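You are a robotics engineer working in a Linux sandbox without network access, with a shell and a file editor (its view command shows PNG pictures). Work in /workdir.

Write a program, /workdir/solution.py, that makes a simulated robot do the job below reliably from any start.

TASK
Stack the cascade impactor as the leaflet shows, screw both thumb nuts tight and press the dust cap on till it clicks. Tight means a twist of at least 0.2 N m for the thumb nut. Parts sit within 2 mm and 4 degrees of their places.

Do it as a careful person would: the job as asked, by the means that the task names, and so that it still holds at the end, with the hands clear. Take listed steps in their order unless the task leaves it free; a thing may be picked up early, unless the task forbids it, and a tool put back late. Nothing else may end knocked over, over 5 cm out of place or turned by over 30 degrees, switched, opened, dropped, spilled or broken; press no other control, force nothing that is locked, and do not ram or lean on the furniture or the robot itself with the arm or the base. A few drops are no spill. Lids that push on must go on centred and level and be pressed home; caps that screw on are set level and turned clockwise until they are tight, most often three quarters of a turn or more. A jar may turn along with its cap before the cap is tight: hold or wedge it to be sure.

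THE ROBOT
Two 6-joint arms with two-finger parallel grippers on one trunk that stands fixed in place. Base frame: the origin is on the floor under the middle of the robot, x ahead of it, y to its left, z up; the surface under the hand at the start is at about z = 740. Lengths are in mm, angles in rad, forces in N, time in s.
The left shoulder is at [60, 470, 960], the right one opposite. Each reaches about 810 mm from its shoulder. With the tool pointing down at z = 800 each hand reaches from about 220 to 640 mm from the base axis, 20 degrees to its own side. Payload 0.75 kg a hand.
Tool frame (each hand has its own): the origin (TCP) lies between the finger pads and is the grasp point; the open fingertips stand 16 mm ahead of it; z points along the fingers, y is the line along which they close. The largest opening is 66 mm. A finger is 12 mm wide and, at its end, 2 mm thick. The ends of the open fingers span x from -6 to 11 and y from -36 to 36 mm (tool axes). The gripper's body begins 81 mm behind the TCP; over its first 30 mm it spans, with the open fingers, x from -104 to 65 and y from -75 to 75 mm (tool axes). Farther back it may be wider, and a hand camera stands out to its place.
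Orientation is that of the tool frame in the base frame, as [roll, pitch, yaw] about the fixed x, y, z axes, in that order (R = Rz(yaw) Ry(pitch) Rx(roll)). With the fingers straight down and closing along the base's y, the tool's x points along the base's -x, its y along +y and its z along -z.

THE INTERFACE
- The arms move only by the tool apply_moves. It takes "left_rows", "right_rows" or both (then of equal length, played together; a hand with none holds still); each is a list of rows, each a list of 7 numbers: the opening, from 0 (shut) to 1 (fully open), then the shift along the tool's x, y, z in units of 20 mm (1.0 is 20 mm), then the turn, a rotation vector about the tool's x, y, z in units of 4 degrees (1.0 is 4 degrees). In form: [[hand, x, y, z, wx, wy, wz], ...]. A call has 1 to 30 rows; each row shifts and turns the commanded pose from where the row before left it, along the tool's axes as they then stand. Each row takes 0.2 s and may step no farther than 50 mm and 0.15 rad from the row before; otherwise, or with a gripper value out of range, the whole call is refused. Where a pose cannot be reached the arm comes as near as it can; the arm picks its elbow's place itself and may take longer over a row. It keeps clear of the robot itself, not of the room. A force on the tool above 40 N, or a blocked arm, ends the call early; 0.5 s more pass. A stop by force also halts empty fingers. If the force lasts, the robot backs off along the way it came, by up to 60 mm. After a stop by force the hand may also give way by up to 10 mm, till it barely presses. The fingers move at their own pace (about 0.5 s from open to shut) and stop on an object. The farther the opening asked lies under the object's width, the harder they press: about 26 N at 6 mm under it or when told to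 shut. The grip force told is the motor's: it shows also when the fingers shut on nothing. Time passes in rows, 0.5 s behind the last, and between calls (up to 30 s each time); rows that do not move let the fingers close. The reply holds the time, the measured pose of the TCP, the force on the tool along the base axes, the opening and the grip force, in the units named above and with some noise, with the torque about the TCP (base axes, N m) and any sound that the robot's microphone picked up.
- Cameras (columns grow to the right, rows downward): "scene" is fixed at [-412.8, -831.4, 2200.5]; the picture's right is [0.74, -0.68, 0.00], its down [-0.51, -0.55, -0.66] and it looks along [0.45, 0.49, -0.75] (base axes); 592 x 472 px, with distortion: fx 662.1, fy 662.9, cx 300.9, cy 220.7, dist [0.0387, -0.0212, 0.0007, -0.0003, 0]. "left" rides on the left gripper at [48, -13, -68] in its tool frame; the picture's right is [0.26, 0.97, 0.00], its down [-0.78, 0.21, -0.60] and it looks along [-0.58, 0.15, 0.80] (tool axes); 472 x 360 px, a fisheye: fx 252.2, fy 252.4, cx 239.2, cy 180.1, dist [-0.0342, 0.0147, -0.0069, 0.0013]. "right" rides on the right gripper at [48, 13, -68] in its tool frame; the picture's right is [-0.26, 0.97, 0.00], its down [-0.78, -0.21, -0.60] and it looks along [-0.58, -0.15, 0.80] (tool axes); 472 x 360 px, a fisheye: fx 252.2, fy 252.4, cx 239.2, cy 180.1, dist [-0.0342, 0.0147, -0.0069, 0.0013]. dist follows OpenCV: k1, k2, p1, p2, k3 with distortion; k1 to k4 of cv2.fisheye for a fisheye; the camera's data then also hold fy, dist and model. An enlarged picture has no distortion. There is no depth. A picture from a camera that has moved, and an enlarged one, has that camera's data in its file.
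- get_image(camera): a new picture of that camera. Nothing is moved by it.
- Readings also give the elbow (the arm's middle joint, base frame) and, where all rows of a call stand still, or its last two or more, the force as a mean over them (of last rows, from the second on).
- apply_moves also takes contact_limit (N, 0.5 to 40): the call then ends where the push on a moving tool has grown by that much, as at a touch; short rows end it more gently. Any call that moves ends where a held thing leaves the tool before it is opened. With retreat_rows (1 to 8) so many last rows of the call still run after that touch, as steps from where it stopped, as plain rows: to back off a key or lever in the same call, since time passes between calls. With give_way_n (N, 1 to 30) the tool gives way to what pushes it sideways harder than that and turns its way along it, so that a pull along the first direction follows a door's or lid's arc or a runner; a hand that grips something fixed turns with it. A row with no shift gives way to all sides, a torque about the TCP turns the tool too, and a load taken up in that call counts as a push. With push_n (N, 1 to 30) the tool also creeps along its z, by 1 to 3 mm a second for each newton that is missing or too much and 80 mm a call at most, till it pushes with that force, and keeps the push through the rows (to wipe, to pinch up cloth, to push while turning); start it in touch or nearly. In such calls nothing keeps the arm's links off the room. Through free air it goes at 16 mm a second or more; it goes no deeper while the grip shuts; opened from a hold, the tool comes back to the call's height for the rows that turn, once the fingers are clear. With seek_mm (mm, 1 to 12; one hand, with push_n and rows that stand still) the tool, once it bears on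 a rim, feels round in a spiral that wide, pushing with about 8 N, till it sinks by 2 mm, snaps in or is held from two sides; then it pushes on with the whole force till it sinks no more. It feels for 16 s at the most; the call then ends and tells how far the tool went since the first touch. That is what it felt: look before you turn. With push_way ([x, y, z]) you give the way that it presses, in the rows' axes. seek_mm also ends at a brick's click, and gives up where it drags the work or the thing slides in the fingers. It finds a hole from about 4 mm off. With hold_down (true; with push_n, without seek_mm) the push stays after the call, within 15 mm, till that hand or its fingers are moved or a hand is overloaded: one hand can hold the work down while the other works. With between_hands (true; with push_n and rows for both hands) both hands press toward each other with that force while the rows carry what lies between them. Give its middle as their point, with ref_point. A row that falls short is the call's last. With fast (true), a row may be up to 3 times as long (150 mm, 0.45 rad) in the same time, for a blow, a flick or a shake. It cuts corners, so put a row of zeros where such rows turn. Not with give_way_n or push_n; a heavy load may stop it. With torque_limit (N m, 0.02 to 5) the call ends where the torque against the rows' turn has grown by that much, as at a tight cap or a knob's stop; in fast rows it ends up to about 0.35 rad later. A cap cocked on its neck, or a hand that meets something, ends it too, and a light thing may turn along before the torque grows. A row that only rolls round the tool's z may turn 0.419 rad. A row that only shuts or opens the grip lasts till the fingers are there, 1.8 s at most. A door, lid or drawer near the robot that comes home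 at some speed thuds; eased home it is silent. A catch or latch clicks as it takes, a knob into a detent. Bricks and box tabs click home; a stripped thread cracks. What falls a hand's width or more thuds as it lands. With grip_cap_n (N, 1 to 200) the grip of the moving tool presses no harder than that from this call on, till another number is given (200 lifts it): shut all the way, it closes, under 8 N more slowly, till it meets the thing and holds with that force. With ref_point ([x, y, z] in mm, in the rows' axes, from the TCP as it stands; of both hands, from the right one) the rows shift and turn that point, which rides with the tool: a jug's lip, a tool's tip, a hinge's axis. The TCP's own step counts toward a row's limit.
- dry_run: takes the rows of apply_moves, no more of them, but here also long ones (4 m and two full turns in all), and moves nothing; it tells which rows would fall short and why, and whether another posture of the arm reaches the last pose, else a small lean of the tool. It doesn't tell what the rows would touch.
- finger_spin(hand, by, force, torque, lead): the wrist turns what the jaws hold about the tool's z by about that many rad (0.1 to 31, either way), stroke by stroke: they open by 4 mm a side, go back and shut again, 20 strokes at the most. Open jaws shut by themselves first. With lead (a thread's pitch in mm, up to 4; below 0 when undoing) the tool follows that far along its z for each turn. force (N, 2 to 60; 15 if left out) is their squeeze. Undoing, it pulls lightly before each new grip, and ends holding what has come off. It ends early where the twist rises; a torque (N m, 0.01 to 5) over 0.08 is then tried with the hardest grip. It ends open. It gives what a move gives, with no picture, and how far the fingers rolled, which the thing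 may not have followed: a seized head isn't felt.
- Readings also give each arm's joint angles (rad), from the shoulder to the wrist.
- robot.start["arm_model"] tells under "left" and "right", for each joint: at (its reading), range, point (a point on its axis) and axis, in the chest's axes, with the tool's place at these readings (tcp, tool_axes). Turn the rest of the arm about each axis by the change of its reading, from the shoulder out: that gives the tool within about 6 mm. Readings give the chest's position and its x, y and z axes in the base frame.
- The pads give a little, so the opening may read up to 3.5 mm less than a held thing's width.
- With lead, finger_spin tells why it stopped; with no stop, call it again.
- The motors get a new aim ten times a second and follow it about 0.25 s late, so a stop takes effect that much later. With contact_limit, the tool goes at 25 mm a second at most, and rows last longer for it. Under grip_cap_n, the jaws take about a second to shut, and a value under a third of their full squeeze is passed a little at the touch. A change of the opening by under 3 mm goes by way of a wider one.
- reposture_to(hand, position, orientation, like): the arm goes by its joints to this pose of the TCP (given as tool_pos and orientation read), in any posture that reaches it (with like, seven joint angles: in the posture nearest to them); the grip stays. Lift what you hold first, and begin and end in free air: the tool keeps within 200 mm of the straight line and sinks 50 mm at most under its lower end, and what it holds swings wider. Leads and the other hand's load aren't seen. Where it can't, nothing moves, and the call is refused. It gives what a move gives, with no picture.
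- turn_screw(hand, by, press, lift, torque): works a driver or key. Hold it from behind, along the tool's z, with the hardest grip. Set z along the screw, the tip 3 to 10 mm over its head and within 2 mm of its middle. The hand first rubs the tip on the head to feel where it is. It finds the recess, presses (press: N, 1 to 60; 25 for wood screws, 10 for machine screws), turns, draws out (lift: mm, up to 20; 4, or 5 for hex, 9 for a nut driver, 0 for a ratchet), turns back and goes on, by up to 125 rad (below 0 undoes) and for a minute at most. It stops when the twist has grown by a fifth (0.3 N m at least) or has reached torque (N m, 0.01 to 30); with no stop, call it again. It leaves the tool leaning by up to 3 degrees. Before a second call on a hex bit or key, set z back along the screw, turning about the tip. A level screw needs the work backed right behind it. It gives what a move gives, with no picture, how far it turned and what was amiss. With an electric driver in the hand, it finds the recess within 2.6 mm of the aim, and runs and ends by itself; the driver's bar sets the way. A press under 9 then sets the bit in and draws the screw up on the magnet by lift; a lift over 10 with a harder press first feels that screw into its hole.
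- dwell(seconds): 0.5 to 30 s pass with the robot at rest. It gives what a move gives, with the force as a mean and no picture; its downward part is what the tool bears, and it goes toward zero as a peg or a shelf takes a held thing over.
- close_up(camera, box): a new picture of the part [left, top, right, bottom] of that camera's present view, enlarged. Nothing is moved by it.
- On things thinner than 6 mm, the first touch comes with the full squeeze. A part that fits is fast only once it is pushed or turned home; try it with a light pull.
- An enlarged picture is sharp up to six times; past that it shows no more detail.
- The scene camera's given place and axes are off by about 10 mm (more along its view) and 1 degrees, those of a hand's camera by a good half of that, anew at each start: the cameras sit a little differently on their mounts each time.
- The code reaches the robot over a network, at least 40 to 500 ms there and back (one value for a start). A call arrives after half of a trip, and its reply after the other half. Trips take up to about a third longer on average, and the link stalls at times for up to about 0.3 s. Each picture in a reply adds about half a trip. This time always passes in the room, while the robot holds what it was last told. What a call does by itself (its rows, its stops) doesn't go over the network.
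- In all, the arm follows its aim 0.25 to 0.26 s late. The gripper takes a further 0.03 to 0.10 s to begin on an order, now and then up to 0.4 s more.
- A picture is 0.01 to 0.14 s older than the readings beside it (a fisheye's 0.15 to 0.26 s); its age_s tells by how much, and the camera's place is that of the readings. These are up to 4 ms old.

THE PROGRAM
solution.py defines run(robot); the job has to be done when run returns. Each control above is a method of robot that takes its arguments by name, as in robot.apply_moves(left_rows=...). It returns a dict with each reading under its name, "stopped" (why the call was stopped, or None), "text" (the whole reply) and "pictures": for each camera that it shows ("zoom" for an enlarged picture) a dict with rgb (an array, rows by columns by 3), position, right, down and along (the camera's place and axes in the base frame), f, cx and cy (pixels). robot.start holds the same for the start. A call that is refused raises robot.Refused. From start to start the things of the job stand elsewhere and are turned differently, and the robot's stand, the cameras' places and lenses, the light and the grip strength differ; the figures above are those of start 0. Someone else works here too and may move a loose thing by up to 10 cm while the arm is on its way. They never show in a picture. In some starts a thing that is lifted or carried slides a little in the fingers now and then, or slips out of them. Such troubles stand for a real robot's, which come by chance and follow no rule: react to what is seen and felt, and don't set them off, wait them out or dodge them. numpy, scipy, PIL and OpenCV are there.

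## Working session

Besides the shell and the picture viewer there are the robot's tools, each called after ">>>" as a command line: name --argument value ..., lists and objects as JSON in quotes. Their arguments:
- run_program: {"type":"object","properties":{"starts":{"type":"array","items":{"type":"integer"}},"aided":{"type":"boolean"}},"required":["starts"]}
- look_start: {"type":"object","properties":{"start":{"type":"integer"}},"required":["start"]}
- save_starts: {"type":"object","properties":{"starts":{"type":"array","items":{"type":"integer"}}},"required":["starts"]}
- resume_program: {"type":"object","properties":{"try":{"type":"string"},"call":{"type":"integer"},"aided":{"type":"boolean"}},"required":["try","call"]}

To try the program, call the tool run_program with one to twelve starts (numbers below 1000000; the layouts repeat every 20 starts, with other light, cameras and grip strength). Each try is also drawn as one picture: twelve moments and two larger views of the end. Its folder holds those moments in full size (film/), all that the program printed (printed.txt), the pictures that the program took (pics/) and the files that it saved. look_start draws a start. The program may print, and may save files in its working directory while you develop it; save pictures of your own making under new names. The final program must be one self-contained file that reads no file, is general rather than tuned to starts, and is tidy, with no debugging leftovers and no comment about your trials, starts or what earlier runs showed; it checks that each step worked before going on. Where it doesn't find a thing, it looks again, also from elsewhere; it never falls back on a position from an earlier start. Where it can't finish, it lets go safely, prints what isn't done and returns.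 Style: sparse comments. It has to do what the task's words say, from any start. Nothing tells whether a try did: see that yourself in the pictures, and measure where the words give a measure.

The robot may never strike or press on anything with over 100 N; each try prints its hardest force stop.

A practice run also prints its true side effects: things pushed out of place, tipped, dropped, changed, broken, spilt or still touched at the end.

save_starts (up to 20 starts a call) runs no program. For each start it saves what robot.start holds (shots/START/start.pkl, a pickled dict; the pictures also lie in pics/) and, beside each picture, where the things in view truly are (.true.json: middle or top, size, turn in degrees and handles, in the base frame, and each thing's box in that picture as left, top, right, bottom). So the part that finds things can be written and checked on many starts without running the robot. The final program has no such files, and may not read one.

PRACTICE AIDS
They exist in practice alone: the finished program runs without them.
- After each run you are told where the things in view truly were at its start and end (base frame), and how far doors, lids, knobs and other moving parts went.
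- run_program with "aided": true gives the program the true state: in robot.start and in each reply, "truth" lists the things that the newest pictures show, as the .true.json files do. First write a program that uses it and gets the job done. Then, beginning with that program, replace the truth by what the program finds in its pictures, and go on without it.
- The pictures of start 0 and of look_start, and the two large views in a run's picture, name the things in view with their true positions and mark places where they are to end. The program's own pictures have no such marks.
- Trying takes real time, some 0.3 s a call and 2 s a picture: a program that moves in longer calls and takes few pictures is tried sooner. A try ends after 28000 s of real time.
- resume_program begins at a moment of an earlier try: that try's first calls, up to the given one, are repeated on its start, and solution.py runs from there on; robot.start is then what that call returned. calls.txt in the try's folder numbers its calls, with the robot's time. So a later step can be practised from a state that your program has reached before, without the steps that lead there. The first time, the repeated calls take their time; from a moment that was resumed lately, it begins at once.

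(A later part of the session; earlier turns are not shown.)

View /workdir/tmp/m_scene0.png

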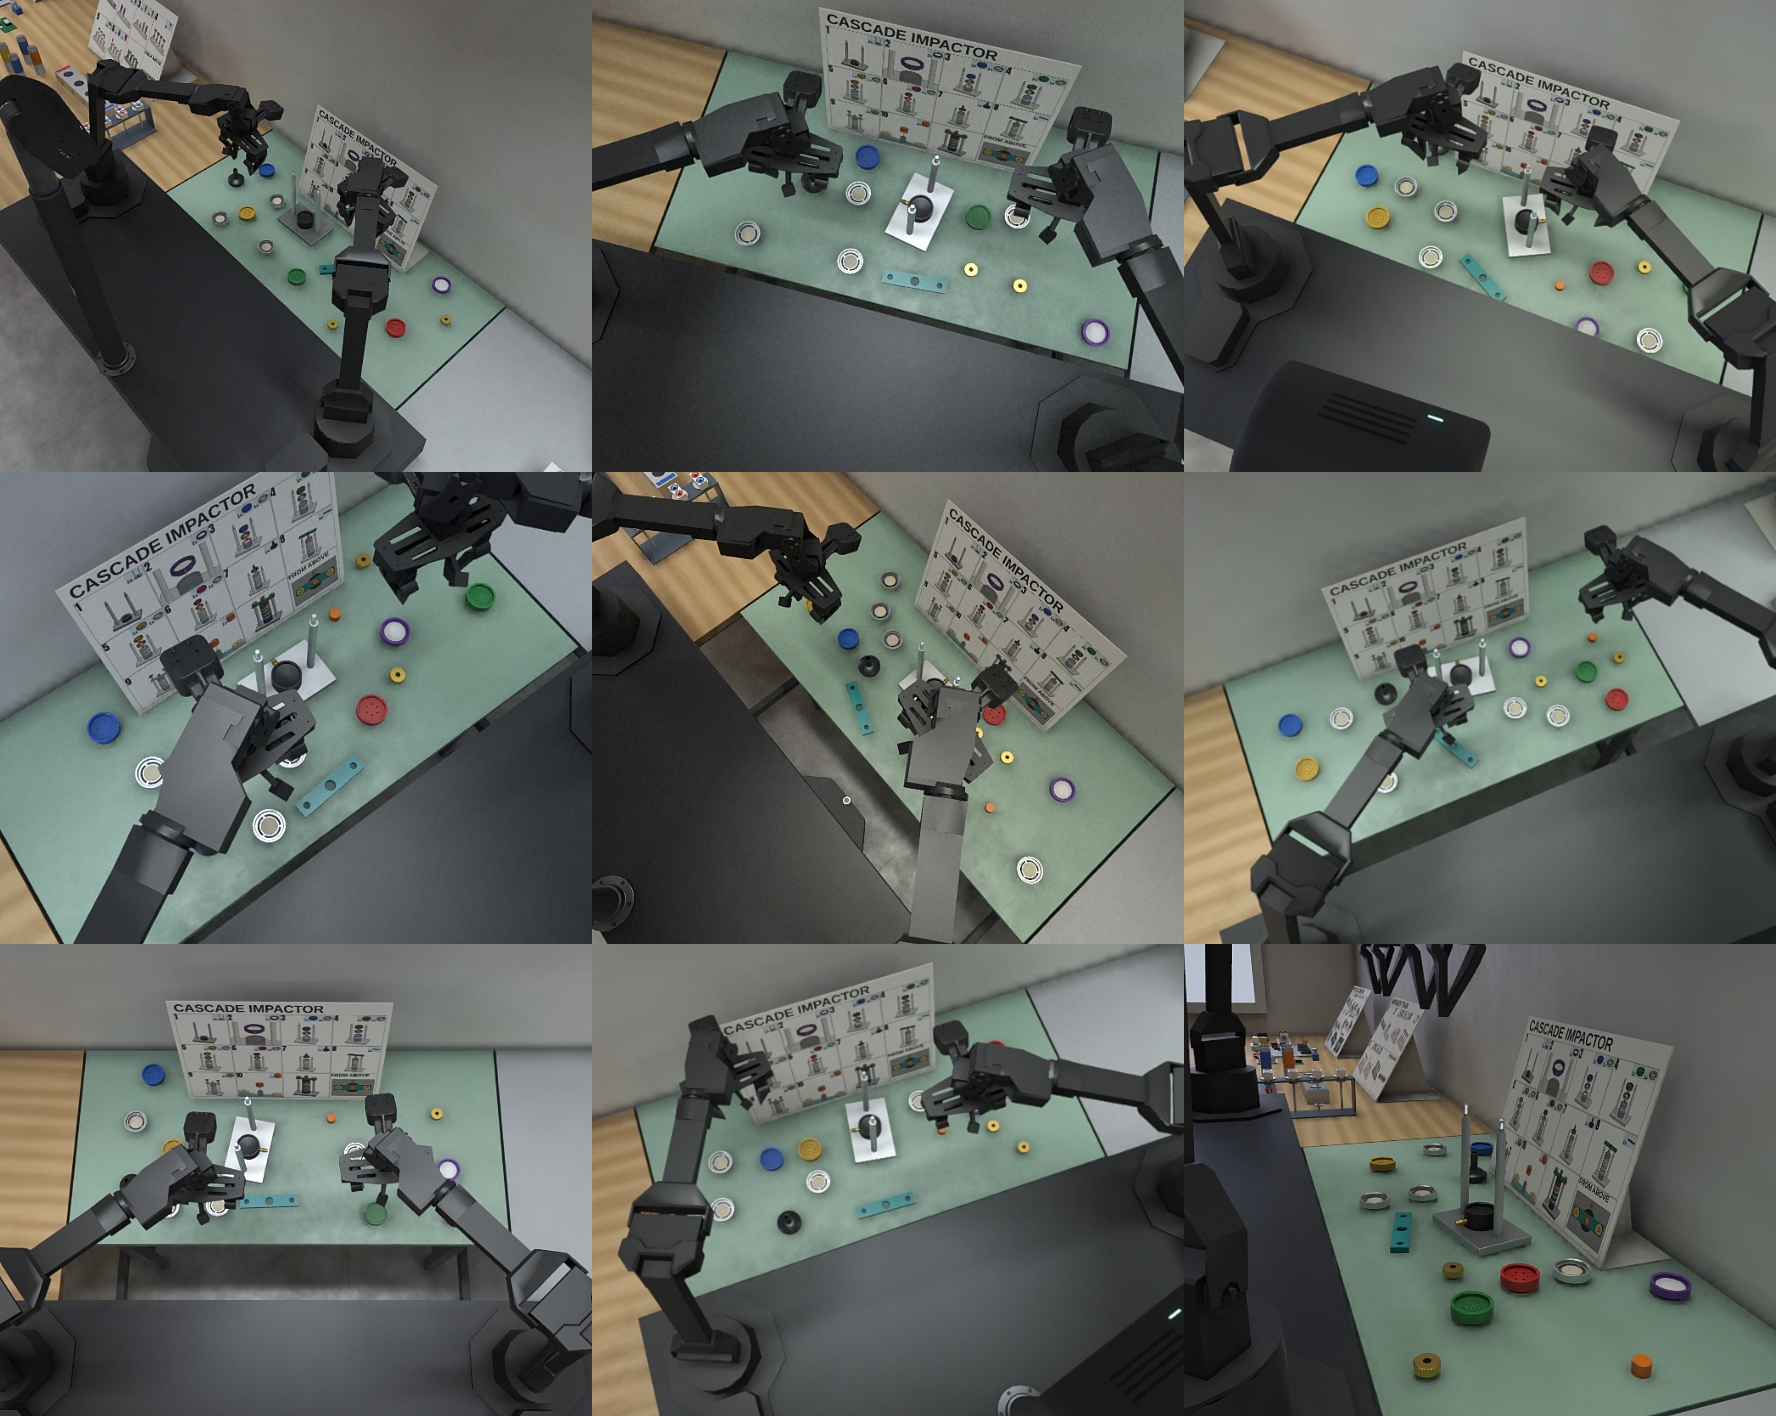

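```bash
cd /workdir; cat > solution.py <<'E'
import numpy as np
def run(robot):
    p=robot.start['pictures']['scene']['position']
    if p[2]>1500:
        boxes=[[220,0,500,200],[225,25,355,100],[350,45,490,125],[228,65,355,140],[340,85,480,180],[285,145,375,255],[240,240,370,300],[360,195,445,300]]
    else:
        boxes=[[240,150,360,315],[255,245,345,315],[265,150,335,205],[250,310,420,390],[160,235,260,315],[220,395,290,445],[425,395,495,445],[450,320,520,365]]
    for b in boxes:
        r=robot.close_up(camera='scene',box=b)
        z=r['pictures']['zoom']
        print(b,{k:(v if k!='rgb' else v.shape) for k,v in z.items()})
    print(r['text'])
    print(r.keys())
E
```

```text
(no output)
```

>>> run_program --starts '[1,8]' --aided true

```text
start 1: the program ran to its end; ended at 1 s after 8 calls; force stops 0; side effects: none; picture: runs/002_start1/film.png
truly, at the start (base frame, mm): impactor base middle [396.0, -98.0, 834.0], turned -11.0 degrees; filter holder middle [250.0, -470.0, 748.0], turned 11.0 degrees; collection plate middle [432.0, -286.0, 748.0], turned 88.0 degrees; jet stage middle [480.0, 32.0, 749.0], turned 177.0 degrees; collection plate middle [264.0, 7.0, 748.0], turned 65.0 degrees; jet stage middle [413.0, -213.0, 749.0], turned 15.0 degrees; collection plate middle [267.0, 216.0, 748.0], turned 90.0 degrees; jet stage middle [443.0, 203.0, 749.0], turned -60.0 degrees; collection plate middle [400.0, 29.0, 748.0], turned 110.0 degrees; jet stage middle [538.0, -387.0, 749.0], turned -119.0 degrees; inlet cone middle [405.0, 124.0, 767.0], turned -95.0 degrees; yoke bar middle [259.0, -122.0, 744.0], turned 94.0 degrees; thumb nut middle [307.0, -221.0, 747.0], turned -169.0 degrees; thumb nut middle [299.0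, -318.0, 747.0], turned -39.0 degrees; dust cap middle [467.0, -345.0, 748.0], turned -145.0 degrees; leaflet middle [583.0, -80.0, 888.0], turned -90.0 degrees
truly, at the end (base frame, mm): impactor base middle [396.0, -98.0, 834.0], turned -11.0 degrees; filter holder middle [250.0, -470.0, 748.0], turned 11.0 degrees; collection plate middle [432.0, -286.0, 748.0], turned 88.0 degrees; jet stage middle [480.0, 32.0, 749.0], turned 177.0 degrees; collection plate middle [264.0, 7.0, 748.0], turned 65.0 degrees; jet stage middle [413.0, -213.0, 749.0], turned 15.0 degrees; collection plate middle [267.0, 216.0, 748.0], turned 90.0 degrees; jet stage middle [443.0, 203.0, 749.0], turned -60.0 degrees; collection plate middle [400.0, 29.0, 748.0], turned 110.0 degrees; jet stage middle [538.0, -387.0, 749.0], turned -119.0 degrees; inlet cone middle [405.0, 124.0, 767.0], turned -95.0 degrees; yoke bar middle [259.0, -122.0, 744.0], turned 94.0 degrees; thumb nut middle [307.0, -221.0, 747.0], turned -169.0 degrees; thumb nut middle [299.0, -318.0, 747.0], turned -39.0 degrees; dust cap middle [467.0, -345.0, 748.0], turned -145.0 degrees; leaflet middle [583.0, -80.0, 888.0], turned -90.0 degrees
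[220, 0, 500, 200] {'position': array([  91.9, -124.4, 1790.8]), 'right': array([ 0.251, -0.968,  0.   ]), 'down': array([-0.933 , -0.2419, -0.2666]), 'along': array([ 0.258 ,  0.0669, -0.9638]), 'f': 1137.0, 'cx': 171.3, 'cy': 492.6, 'age_s': 0.049, 'rgb': (476, 592, 3)}
[225, 25, 355, 100] {'position': array([  91.9, -124.4, 1790.8]), 'right': array([ 0.251, -0.968,  0.   ]), 'down': array([-0.933 , -0.2419, -0.2666]), 'along': array([ 0.258 ,  0.0669, -0.9638]), 'f': 2445.5, 'cx': 345.4, 'cy': 956.8, 'age_s': 0.033, 'rgb': (476, 592, 3)}
[350, 45, 490, 125] {'position': array([  91.9, -124.4, 1790.8]), 'right': array([ 0.251, -0.968,  0.   ]), 'down': array([-0.933 , -0.2419, -0.2666]), 'along': array([ 0.258 ,  0.0669, -0.9638]), 'f': 2278.9, 'cx': -208.3, 'cy': 812.4, 'age_s': 0.03, 'rgb': (476, 592, 3)}
[228, 65, 355, 140] {'position': array([  91.9, -124.4, 1790.8]), 'right': array([ 0.251, -0.968,  0.   ]), 'down': array([-0.933 , -0.2419, -0.2666]), 'along': array([ 0.258 ,  0.0669, -0.9638]), 'f': 2501.0, 'cx': 339.7, 'cy': 787.9, 'age_s': 0.047, 'rgb': (476, 592, 3)}
[340, 85, 480, 180] {'position': array([  91.9, -124.4, 1790.8]), 'right': array([ 0.251, -0.968,  0.   ]), 'down': array([-0.933 , -0.2419, -0.2666]), 'along': array([ 0.258 ,  0.0669, -0.9638]), 'f': 2276.1, 'cx': -165.9, 'cy': 611.5, 'age_s': 0.031, 'rgb': (476, 592, 3)}
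[285, 145, 375, 255] {'position': array([  91.9, -124.4, 1790.8]), 'right': array([ 0.251, -0.968,  0.   ]), 'down': array([-0.933 , -0.2419, -0.2666]), 'along': array([ 0.258 ,  0.0669, -0.9638]), 'f': 2323.4, 'cx': 169.8, 'cy': 327.8, 'age_s': 0.038, 'rgb': (476, 592, 3)}
[240, 240, 370, 300] {'position': array([  91.9, -124.4, 1790.8]), 'right': array([ 0.251, -0.968,  0.   ]), 'down': array([-0.933 , -0.2419, -0.2666]), 'along': array([ 0.258 ,  0.0669, -0.9638]), 'f': 2440.7, 'cx': 277.2, 'cy': 14.1, 'age_s': 0.044, 'rgb': (476, 592, 3)}
[360, 195, 445, 300] {'position': array([  91.9, -124.4, 1790.8]), 'right': array([ 0.251, -0.968,  0.   ]), 'down': array([-0.933 , -0.2419, -0.2666]), 'along': array([ 0.258 ,  0.0669, -0.9638]), 'f': 2436.1, 'cx': -165.1, 'cy': 116.5, 'age_s': 0.041, 'rgb': (476, 592, 3)}
4.55 times; it has an f, cx and cy of its own
dict_keys(['stopped', 'text', '4.55 times; it has an f, cx and cy of its own', 'truth', 'pictures'])

start 8: the program ran to its end; ended at 1 s after 8 calls; force stops 0; side effects: none; picture: runs/002_start8/film.png
truly, at the start (base frame, mm): impactor base middle [415.0, -28.0, 834.0], turned 101.0 degrees; filter holder middle [582.0, -263.0, 748.0], turned -49.0 degrees; collection plate middle [482.0, -192.0, 748.0], turned -89.0 degrees; jet stage middle [554.0, 347.0, 749.0], turned -34.0 degrees; collection plate middle [457.0, 369.0, 748.0], turned 92.0 degrees; jet stage middle [328.0, -238.0, 749.0], turned 82.0 degrees; collection plate middle [368.0, 131.0, 748.0], turned 20.0 degrees; jet stage middle [333.0, 300.0, 749.0], turned -100.0 degrees; collection plate middle [284.0, 121.0, 748.0], turned 151.0 degrees; jet stage middle [409.0, -191.0, 749.0], turned 157.0 degrees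; inlet cone middle [482.0, 193.0, 767.0], turned -89.0 degrees; yoke bar middle [302.0, 2.0, 744.0], turned -106.0 degrees; thumb nut middle [253.0, -321.0, 747.0], turned -164.0 degrees; thumb nut middle [335.0, -144.0, 747.0], turned 68.0 degrees; dust cap middle [457.0, -386.0, 748.0], turned 154.0 degrees; leaflet middle [583.0, 20.0, 888.0], turned -90.0 degrees
truly, at the end (base frame, mm): impactor base middle [415.0, -28.0, 834.0], turned 101.0 degrees; filter holder middle [582.0, -263.0, 748.0], turned -49.0 degrees; collection plate middle [482.0, -192.0, 748.0], turned -89.0 degrees; jet stage middle [554.0, 347.0, 749.0], turned -34.0 degrees; collection plate middle [457.0, 369.0, 748.0], turned 92.0 degrees; jet stage middle [328.0, -238.0, 749.0], turned 82.0 degrees; collection plate middle [368.0, 131.0, 748.0], turned 20.0 degrees; jet stage middle [333.0, 300.0, 749.0], turned -100.0 degrees; collection plate middle [284.0, 121.0, 748.0], turned 151.0 degrees; jet stage middle [409.0, -191.0, 749.0], turned 157.0 degrees; inlet cone middle [482.0, 193.0, 767.0], turned -89.0 degrees; yoke bar middle [302.0, 2.0, 744.0], turned -106.0 degrees; thumb nut middle [253.0, -321.0, 747.0], turned -164.0 degrees; thumb nut middle [335.0, -144.0, 747.0], turned 68.0 degrees; dust cap middle [457.0, -386.0, 748.0], turned 154.0 degrees; leaflet middle [583.0, 20.0, 888.0], turned -90.0 degrees
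[240, 150, 360, 315] {'position': array([ 126.7, -827.1, 1129.9]), 'right': array([ 0.9402, -0.3406,  0.    ]), 'down': array([-0.1095, -0.3022, -0.9469]), 'along': array([ 0.3225,  0.8903, -0.3214]), 'f': 1756.6, 'cx': 298.5, 'cy': 204.0, 'age_s': 0.041, 'rgb': (476, 592, 3)}
[255, 245, 345, 315] {'position': array([ 126.7, -827.1, 1129.9]), 'right': array([ 0.9402, -0.3406,  0.    ]), 'down': array([-0.1095, -0.3022, -0.9469]), 'along': array([ 0.3225,  0.8903, -0.3214]), 'f': 3996.0, 'cx': 301.8, 'cy': -151.3, 'age_s': 0.031, 'rgb': (476, 592, 3)}
[265, 150, 335, 205] {'position': array([ 126.7, -827.1, 1129.9]), 'right': array([ 0.9402, -0.3406,  0.    ]), 'down': array([-0.1095, -0.3022, -0.9469]), 'along': array([ 0.3225,  0.8903, -0.3214]), 'f': 5136.3, 'cx': 303.4, 'cy': 602.7, 'age_s': 0.031, 'rgb': (476, 592, 3)}
[250, 310, 420, 390] {'position': array([ 126.7, -827.1, 1129.9]), 'right': array([ 0.9402, -0.3406,  0.    ]), 'down': array([-0.1095, -0.3022, -0.9469]), 'along': array([ 0.3225,  0.8903, -0.3214]), 'f': 2119.6, 'cx': 177.2, 'cy': -211.2, 'age_s': 0.055, 'rgb': (476, 592, 3)}
[160, 235, 260, 315] {'position': array([ 126.7, -827.1, 1129.9]), 'right': array([ 0.9402, -0.3406,  0.    ]), 'down': array([-0.1095, -0.3022, -0.9469]), 'along': array([ 0.3225,  0.8903, -0.3214]), 'f': 3605.9, 'cx': 834.1, 'cy': -83.4, 'age_s': 0.055, 'rgb': (476, 592, 3)}
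[220, 395, 290, 445] {'position': array([ 126.7, -827.1, 1129.9]), 'right': array([ 0.9402, -0.3406,  0.    ]), 'down': array([-0.1095, -0.3022, -0.9469]), 'along': array([ 0.3225,  0.8903, -0.3214]), 'f': 5161.3, 'cx': 684.0, 'cy': -1444.5, 'age_s': 0.045, 'rgb': (476, 592, 3)}
[425, 395, 495, 445] {'position': array([ 126.7, -827.1, 1129.9]), 'right': array([ 0.9402, -0.3406,  0.    ]), 'down': array([-0.1095, -0.3022, -0.9469]), 'along': array([ 0.3225,  0.8903, -0.3214]), 'f': 5173.9, 'cx': -1050.7, 'cy': -1445.8, 'age_s': 0.046, 'rgb': (476, 592, 3)}
[450, 320, 520, 365] {'position': array([ 126.7, -827.1, 1129.9]), 'right': array([ 0.9402, -0.3406,  0.    ]), 'down': array([-0.1095, -0.3022, -0.9469]), 'along': array([ 0.3225,  0.8903, -0.3214]), 'f': 5180.2, 'cx': -1266.4, 'cy': -793.7, 'age_s': 0.036, 'rgb': (476, 592, 3)}
8.53 times; it has an f, cx and cy of its own
dict_keys(['stopped', 'text', '8.53 times; it has an f, cx and cy of its own', 'truth', 'pictures'])
```

```bash
cd /workdir; ls runs runs/002_start1 runs/002_start1/pics; cat > mont.py <<'E'
import sys
from PIL import Image, ImageDraw
def mont(out, files, cols=3, scale=1.0, label=True):
    ims=[Image.open(f).convert('RGB') for f in files]
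    if scale!=1: ims=[i.resize((int(i.width*scale),int(i.height*scale)),Image.LANCZOS) for i in ims]
    w=max(i.width for i in ims);h=max(i.height for i in ims)
    rows=(len(ims)+cols-1)//cols
    M=Image.new('RGB',(w*cols,h*rows))
    for k,i in enumerate(ims):
        if label: ImageDraw.Draw(i).text((2,2),files[k].split('/')[-1],fill=(255,255,0))
        M.paste(i,((k%cols)*w,(k//cols)*h))
    M.save(out)
if __name__=='__main__':
    mont(sys.argv[1],sys.argv[4:],int(sys.argv[2]),float(sys.argv[3]))
E
python3 mont.py tmp/a.png 2 1.4 $(ls runs/002_start1/pics/*zoom*.png | sed -n 2,5p); python3 mont.py tmp/b.png 3 1 $(ls runs/002_start8/pics/*zoom*.png) $(ls runs/002_start1/pics/*zoom*.png | sed -n 6,8p)
```

```text
runs:
002_start1
002_start8

runs/002_start1:
calls.txt
film
film.png
pics
printed.txt
solution.py

runs/002_start1/pics:
000_left.json
000_left.png
000_right.json
000_right.png
000_scene.json
000_scene.png
001_zoom.json
001_zoom.png
002_zoom.json
002_zoom.png
003_zoom.json
003_zoom.png
004_zoom.json
004_zoom.png
005_zoom.json
005_zoom.png
006_zoom.json
006_zoom.png
007_zoom.json
007_zoom.png
008_zoom.json
008_zoom.png
```

View /workdir/tmp/a.png

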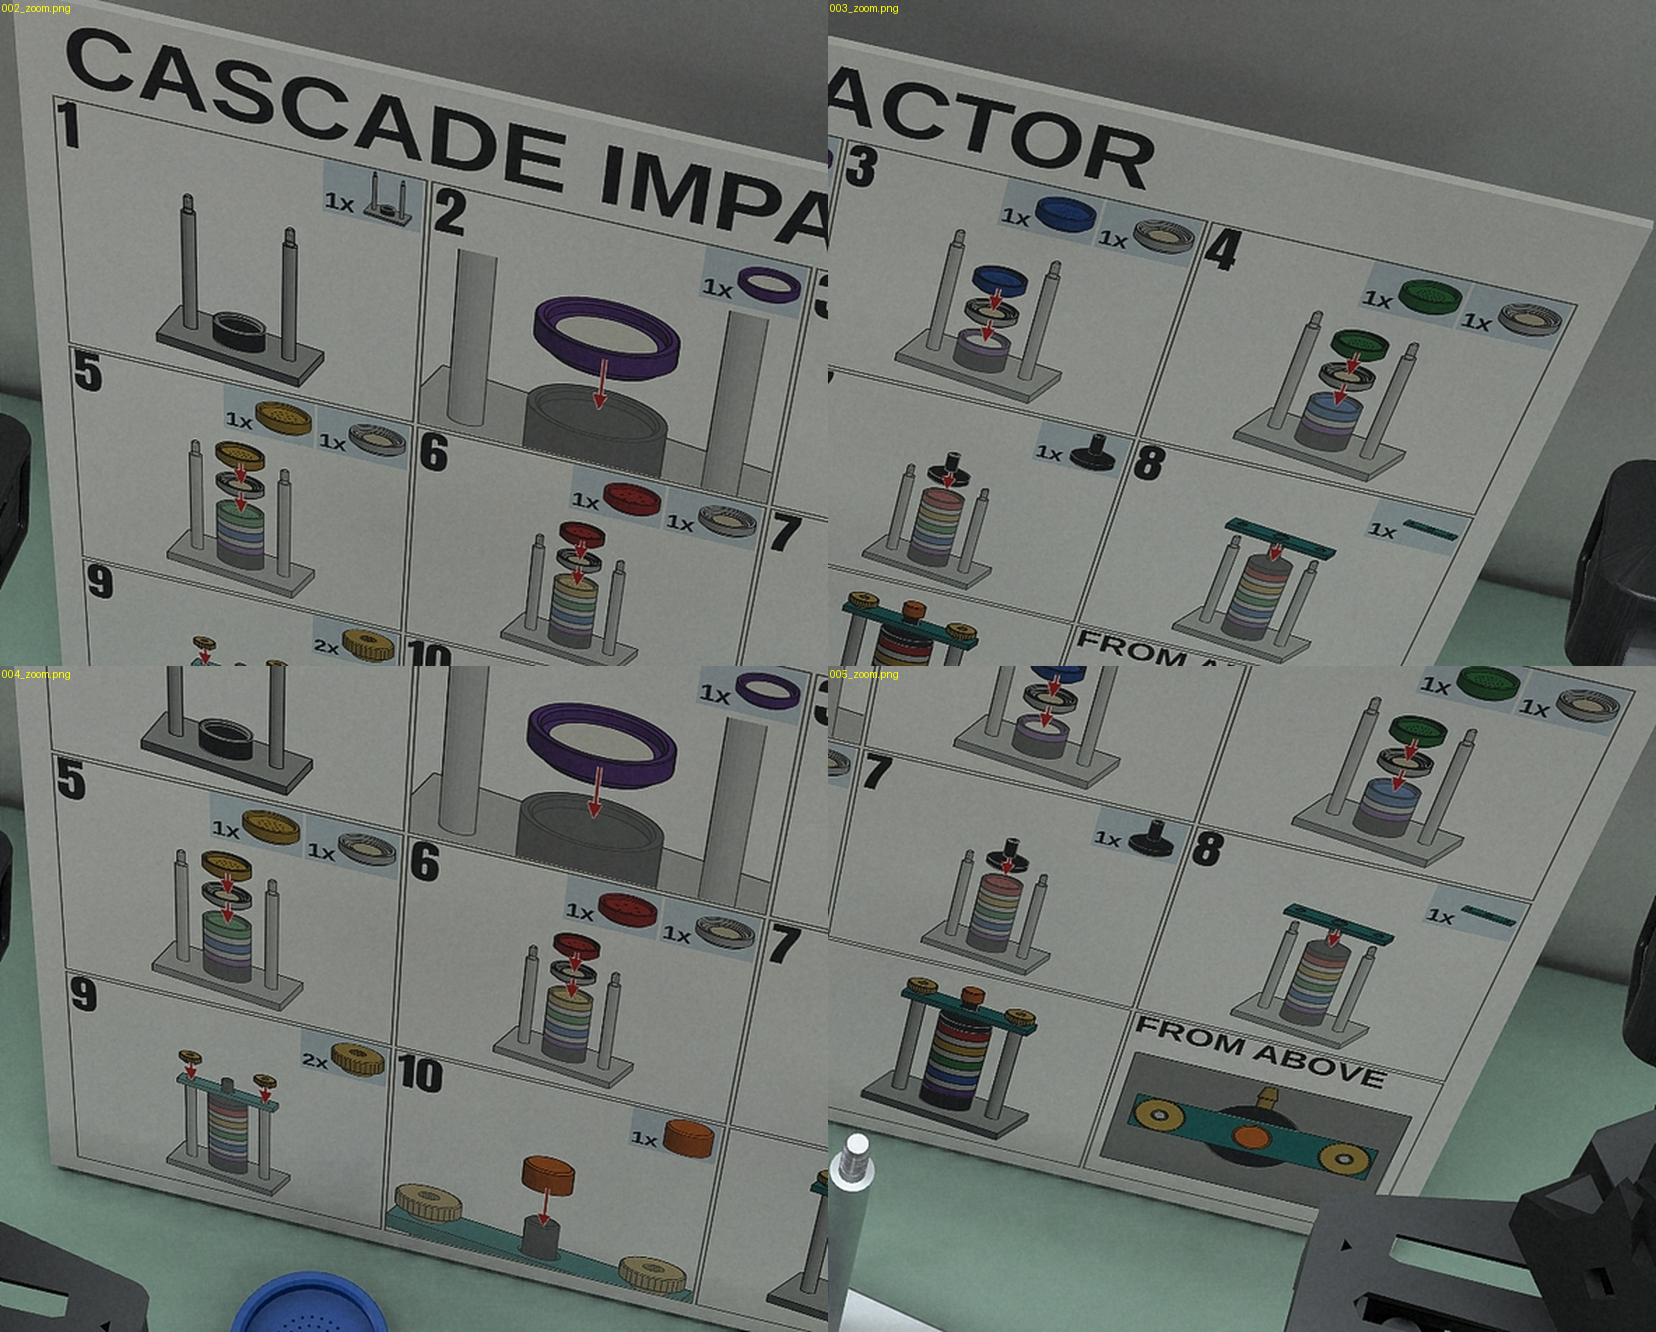

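View /workdir/tmp/b.png

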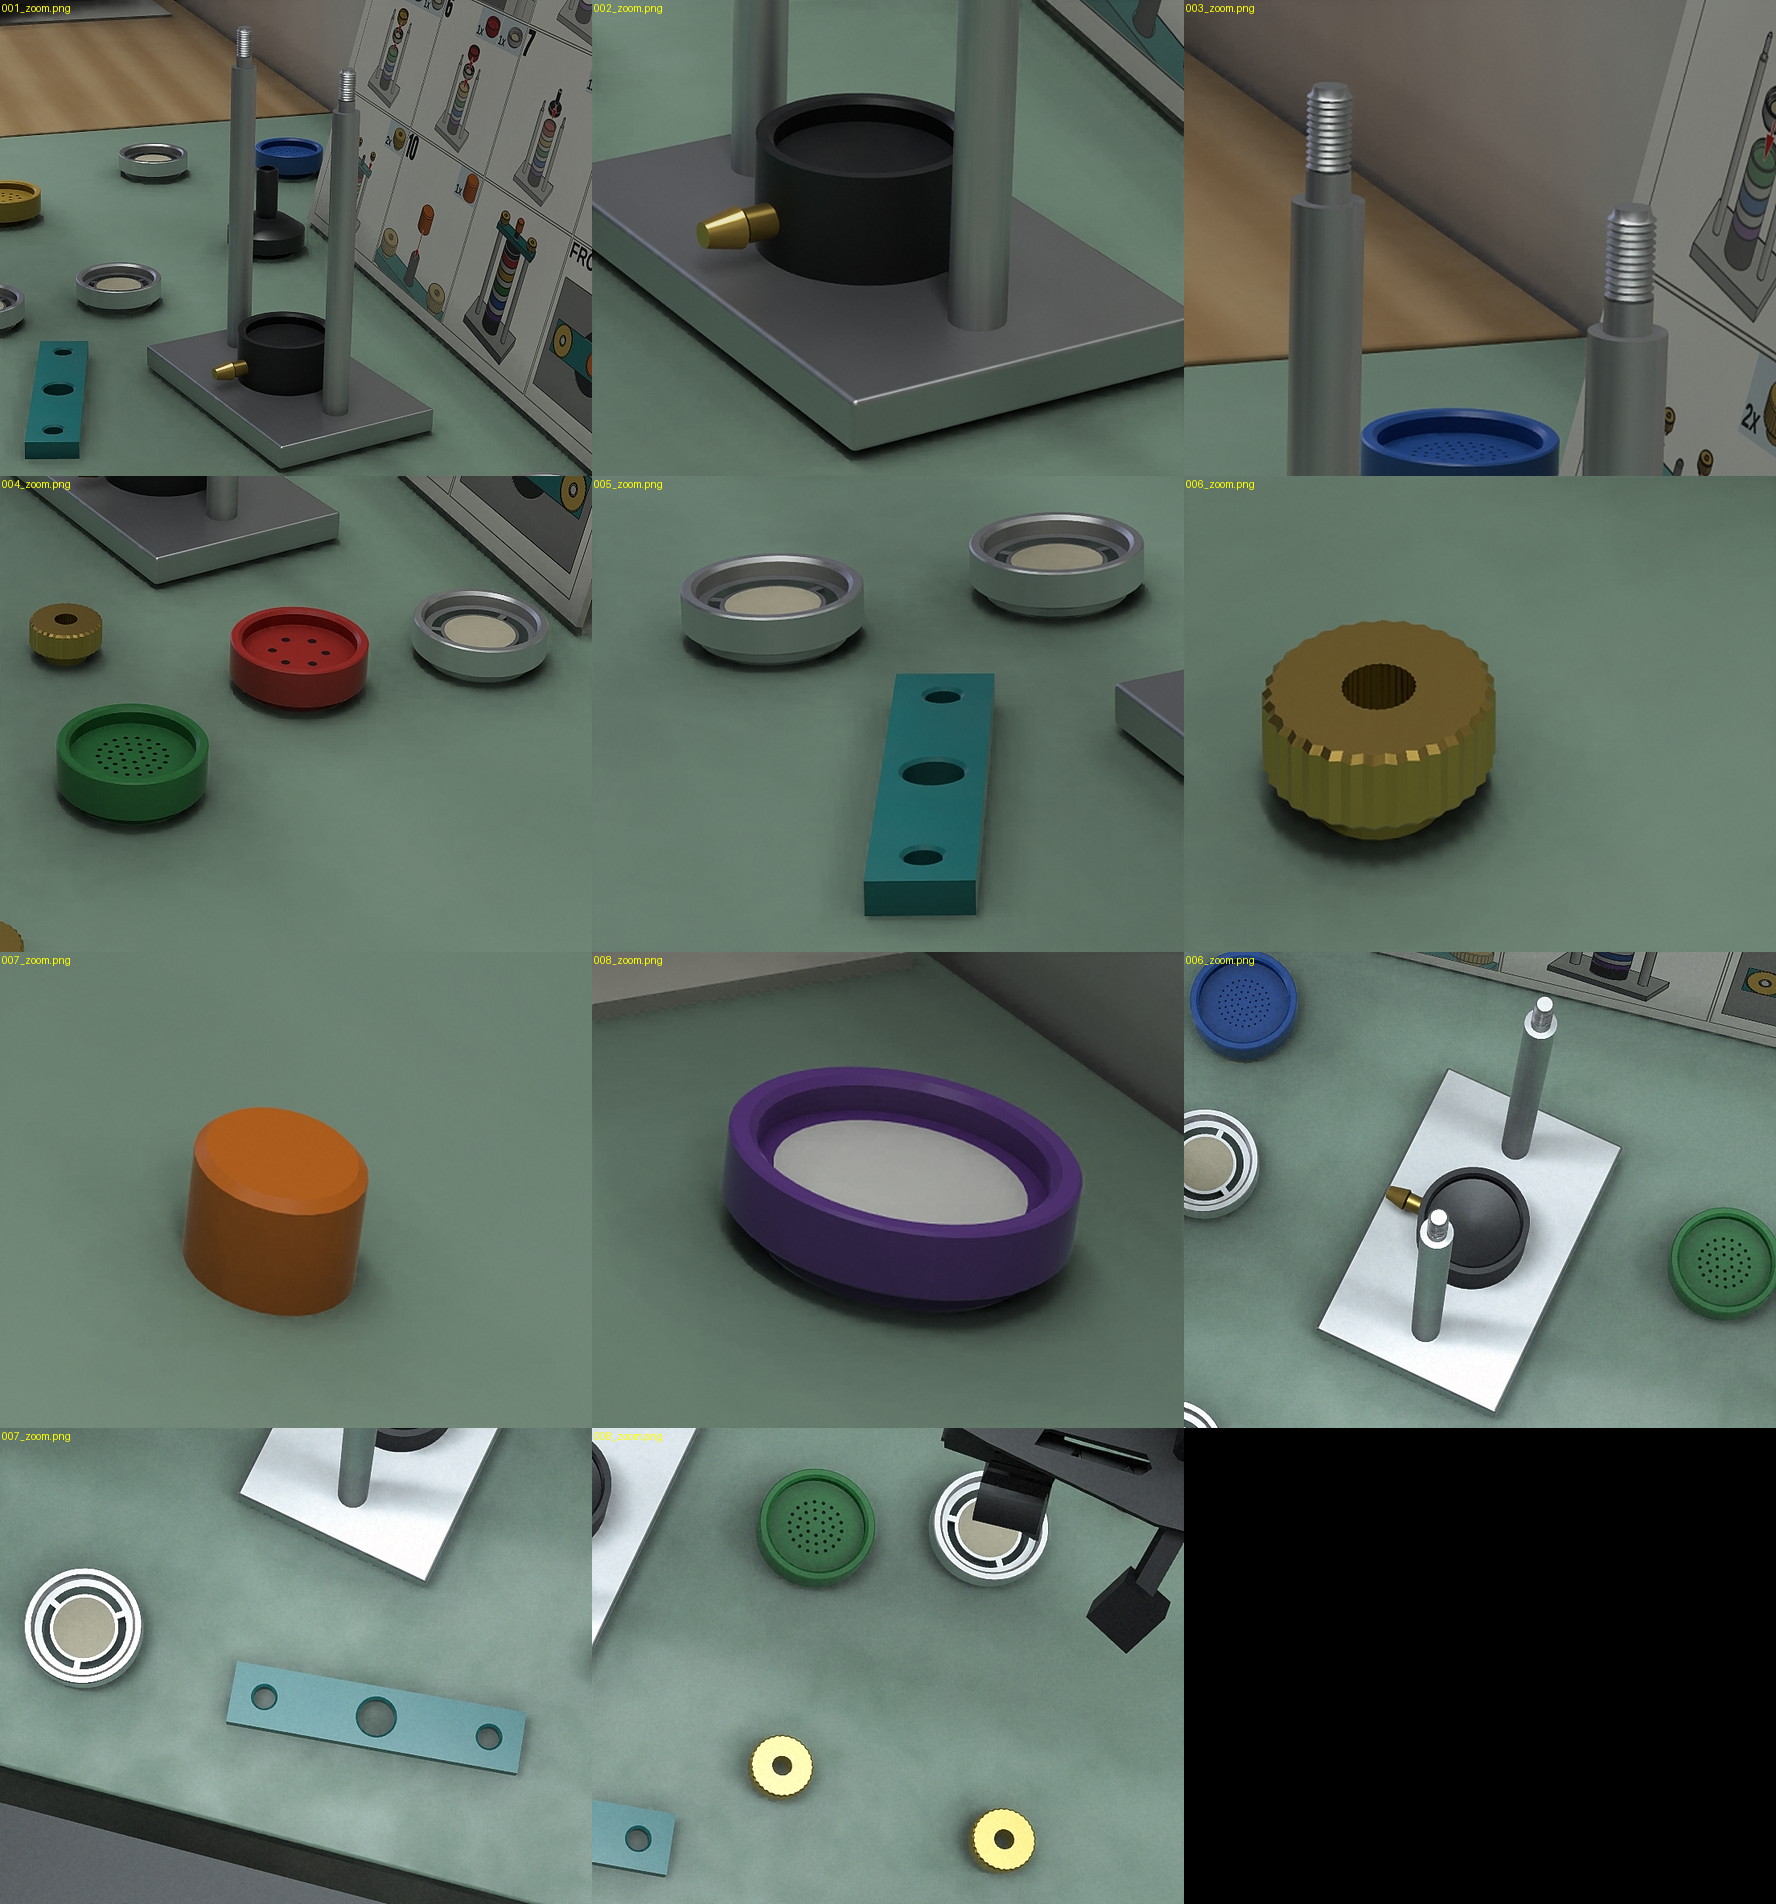

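```bash
cd /workdir
cat > solution.py <<'E'
import numpy as np, pickle, os, time
from scipy.spatial.transform import Rotation as Ro
LOG=[]
def pose(r,h):
    return np.array(r[h+'_tool_pos']),Ro.from_euler('xyz',r[h+'_orientation']).as_matrix()
def run(robot):
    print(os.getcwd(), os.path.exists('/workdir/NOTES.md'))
    h='right'
    cmd=list(pose(robot.start,h))
    st={'g':1.0}
    def go(p,R,g=None,step=30,still=0,**kw):
        if g is not None: st['g']=g
        p=np.array(p,float)
        p0,R0=cmd
        w=Ro.from_matrix(R0.T@R).as_rotvec()
        n=int(max(1,np.ceil(np.linalg.norm(p-p0)/step),np.ceil(np.linalg.norm(w)/0.13)))
        rows=[];Rc=R0
        for i in range(n):
            rows.append([st['g'],*(Rc.T@(p-p0)/n/20),*(w/n/np.radians(4))])
            Rc=Rc@Ro.from_rotvec(w/n).as_matrix()
        rows+=[[st['g'],0,0,0,0,0,0]]*still
        t=time.time()
        r=robot.apply_moves(right_rows=[[float(x) for x in a] for a in rows],**kw)
        cmd[0],cmd[1]=p,R
        pm,Rm=pose(r,h)
        print(np.round(p,1),'err',np.round(pm-p,1),np.round(np.degrees(Ro.from_matrix(Rm@R.T).as_rotvec()),1),r[h+'_ft_force'],r['stopped'],r['time_s'],list(r['pictures']),round(time.time()-t,1))
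        LOG.append((p,R,{k:v for k,v in r.items() if k!='pictures'}))
        return r
    def shot(c,half):
        P=robot.start['pictures']['scene']
        d=c-P['position'];z=d@P['along']
        u=P['cx']+P['f']*(d@P['right'])/z;v=P['cy']+P['f']*(d@P['down'])/z
        s=P['f']*half/z
        r=robot.close_up(camera='scene',box=[int(max(0,u-s*1.24)),int(max(0,v-s)),int(min(592,u+s*1.24)),int(min(472,v+s))])
        LOG.append(r['pictures']['zoom'])
    D=np.diag([-1.,1,-1])
    P=robot.start['pictures']['scene']
    c=np.array([380,-200,900.])
    v=c+[0,0,60]-P['position'];v/=np.linalg.norm(v)
    z=np.array([0,0,-1.]);z-=v*(z@v);z/=np.linalg.norm(z)
    R=np.c_[np.cross(v,z),v,z]
    r=go(c,R)
    print(r['text'])
    for i in range(2): r=go(c,R)
    shot(c-z*90,125);shot(c-z*35,60)
    R2=R@Ro.from_rotvec([0,0,np.pi/2]).as_matrix()
    r=go(c,R2,g=50/66)
    shot(c-z*90,125);shot(c-z*35,60)
    R2=R@Ro.from_rotvec([0,0,-np.pi/2]).as_matrix()
    r=go(c,R);r=go(c,R2)
    shot(c-z*90,125);shot(c-z*35,60)
    c=np.array([380,-200,850.])
    go(c,D)
    for ax in range(3):
        for d in [1]*6+[-1]*10+[1]*4:
            c[ax]+=d
            go(c,D)
    pickle.dump(LOG,open('log.pkl','wb'))
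E
```

```text
(no output)
```

>>> run_program --starts '[8]'

```text
start 8: the program ran to its end; ended at 63 s after 73 calls; force stops 0; side effects: none; picture: runs/003_start8/film.png
truly, at the start (base frame, mm): impactor base middle [415.0, -28.0, 834.0], turned 101.0 degrees; filter holder middle [582.0, -263.0, 748.0], turned -49.0 degrees; collection plate middle [482.0, -192.0, 748.0], turned -89.0 degrees; jet stage middle [554.0, 347.0, 749.0], turned -34.0 degrees; collection plate middle [457.0, 369.0, 748.0], turned 92.0 degrees; jet stage middle [328.0, -238.0, 749.0], turned 82.0 degrees; collection plate middle [368.0, 131.0, 748.0], turned 20.0 degrees; jet stage middle [333.0, 300.0, 749.0], turned -100.0 degrees; collection plate middle [284.0, 121.0, 748.0], turned 151.0 degrees; jet stage middle [409.0, -191.0, 749.0], turned 157.0 degrees; inlet cone middle [482.0, 193.0, 767.0], turned -89.0 degrees; yoke bar middle [302.0, 2.0, 744.0], turned -106.0 degrees; thumb nut middle [253.0, -321.0, 747.0], turned -164.0 degrees; thumb nut middle [335.0, -144.0, 747.0], turned 68.0 degrees; dust cap middle [457.0, -386.0, 748.0], turned 154.0 degrees; leaflet middle [583.0, 20.0, 888.0], turned -90.0 degrees
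truly, at the end (base frame, mm): impactor base middle [415.0, -28.0, 834.0], turned 101.0 degrees; filter holder middle [582.0, -263.0, 748.0], turned -49.0 degrees; collection plate middle [482.0, -192.0, 748.0], turned -89.0 degrees; jet stage middle [554.0, 347.0, 749.0], turned -34.0 degrees; collection plate middle [457.0, 369.0, 748.0], turned 92.0 degrees; jet stage middle [328.0, -238.0, 749.0], turned 82.0 degrees; collection plate middle [368.0, 131.0, 748.0], turned 20.0 degrees; jet stage middle [333.0, 300.0, 749.0], turned -100.0 degrees; collection plate middle [284.0, 121.0, 748.0], turned 151.0 degrees; jet stage middle [409.0, -191.0, 749.0], turned 157.0 degrees; inlet cone middle [482.0, 193.0, 767.0], turned -89.0 degrees; yoke bar middle [302.0, 2.0, 744.0], turned -106.0 degrees; thumb nut middle [253.0, -321.0, 747.0], turned -164.0 degrees; thumb nut middle [335.0, -144.0, 747.0], turned 68.0 degrees; dust cap middle [457.0, -386.0, 748.0], turned 154.0 degrees; leaflet middle [583.0, 20.0, 888.0], turned -90.0 degrees
.7 [] 0.3
[ 380. -202.  850.] err [ 0.   3.  -1.6] [-0.   0.5  0. ] [2.8, 3.4, -0.2] None 42.4 [] 0.3
[ 380. -203.  850.] err [-0.7  2.4 -2.6] [-0.1  0.6  0.1] [3.4, 3.4, -0.4] None 43.2 [] 0.4
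[ 380. -204.  850.] err [-0.9  2.2 -3.4] [-0.2  0.7  0.1] [3.9, 3.2, -0.5] None 44.0 [] 0.3
[ 380. -203.  850.] err [-1.1  0.7 -3.7] [-0.2  0.7  0.1] [2.5, 2.2, 0.4] None 44.8 [] 0.3
[ 380. -202.  850.] err [-1.1 -0.3 -3.6] [-0.2  0.7  0.1] [0.3, -0.2, -1.2] None 45.5 [] 0.3
[ 380. -201.  850.] err [-1.  -1.2 -3.5] [-0.2  0.7  0. ] [-0.4, -1.3, -1.4] None 46.3 [] 0.6
[ 380. -200.  850.] err [-1.3 -1.5 -3.7] [-0.2  0.7 -0.1] [-1.4, -1.8, -0.7] None 47.1 [] 0.3
[ 380. -200.  851.] err [-1.6 -1.7 -4.5] [-0.2  0.8 -0.1] [-0.6, -1.6, -1.5] None 47.8 [] 0.3
[ 380. -200.  852.] err [-2.  -1.8 -5.3] [-0.3  0.8 -0.1] [-0.8, 0.2, -2.2] None 48.6 [] 0.3
[ 380. -200.  853.] err [-2.3 -1.9 -6.1] [-0.4  0.9 -0.1] [0.1, -0.1, -1.2] None 49.4 [] 0.3
[ 380. -200.  854.] err [-2.8 -2.3 -6.8] [-0.5  1.1 -0.1] [-0.3, -0.8, -3.2] None 50.2 [] 0.3
[ 380. -200.  855.] err [-2.7 -2.2 -7.5] [-0.5  1.1 -0.1] [-1.0, -0.5, -1.8] None 50.9 [] 0.3
[ 380. -200.  856.] err [-3.1 -2.4 -8.3] [-0.6  1.2 -0.1] [-0.2, -0.5, -2.6] None 51.8 [] 0.6
[ 380. -200.  855.] err [-3.  -2.3 -7. ] [-0.6  1.1 -0.1] [0.8, 0.4, -1.8] None 52.5 [] 0.3
[ 380. -200.  854.] err [-2.9 -2.2 -5.8] [-0.5  1.1 -0.1] [0.7, 1.0, -2.1] None 53.3 [] 0.4
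[ 380. -200.  853.] err [-2.7 -2.  -4.6] [-0.5  1.1 -0.1] [0.3, -0.1, -1.3] None 54.1 [] 0.3
[ 380. -200.  852.] err [-2.1 -2.1 -3.6] [-0.4  1.  -0.1] [-1.1, 0.2, -0.8] None 54.8 [] 0.3
[ 380. -200.  851.] err [-1.8 -1.8 -2.5] [-0.3  0.9 -0.1] [-0.5, -1.4, -0.3] None 55.6 [] 0.4
[ 380. -200.  850.] err [-1.2 -0.6 -1.4] [-0.1  0.6 -0.1] [-0.1, 0.4, -0.5] None 56.4 [] 0.3
[ 380. -200.  849.] err [-0.9 -0.3 -0.4] [-0.   0.5 -0.1] [0.2, -0.4, 0.9] None 57.1 [] 0.5
[ 380. -200.  848.] err [-0.8 -0.3  0.6] [-0.   0.5 -0.1] [-0.8, -0.6, 0.6] None 57.9 [] 0.3
[ 380. -200.  847.] err [0.2 0.5 1.7] [ 0.2  0.2 -0.1] [0.9, 1.0, 0.6] None 58.7 [] 0.3
[ 380. -200.  846.] err [0.2 0.5 2.6] [ 0.2  0.2 -0.1] [0.1, -0.9, 1.1] None 59.4 [] 0.3
[ 380. -200.  847.] err [0.1 0.5 1.5] [ 0.2  0.2 -0.1] [0.0, 0.9, 1.9] None 60.2 [] 0.3
[ 380. -200.  848.] err [0.1 0.5 0.5] [ 0.2  0.3 -0.1] [0.9, 0.6, 1.2] None 61.0 [] 0.3
[ 380. -200.  849.] err [ 0.   0.5 -0.6] [ 0.2  0.3 -0.1] [1.0, -0.2, 0.3] None 61.8 [] 0.3
[ 380. -200.  850.] err [-0.3  0.3 -1.6] [ 0.1  0.3 -0.1] [1.1, -0.2, -0.3] None 62.5 [] 0.5
```

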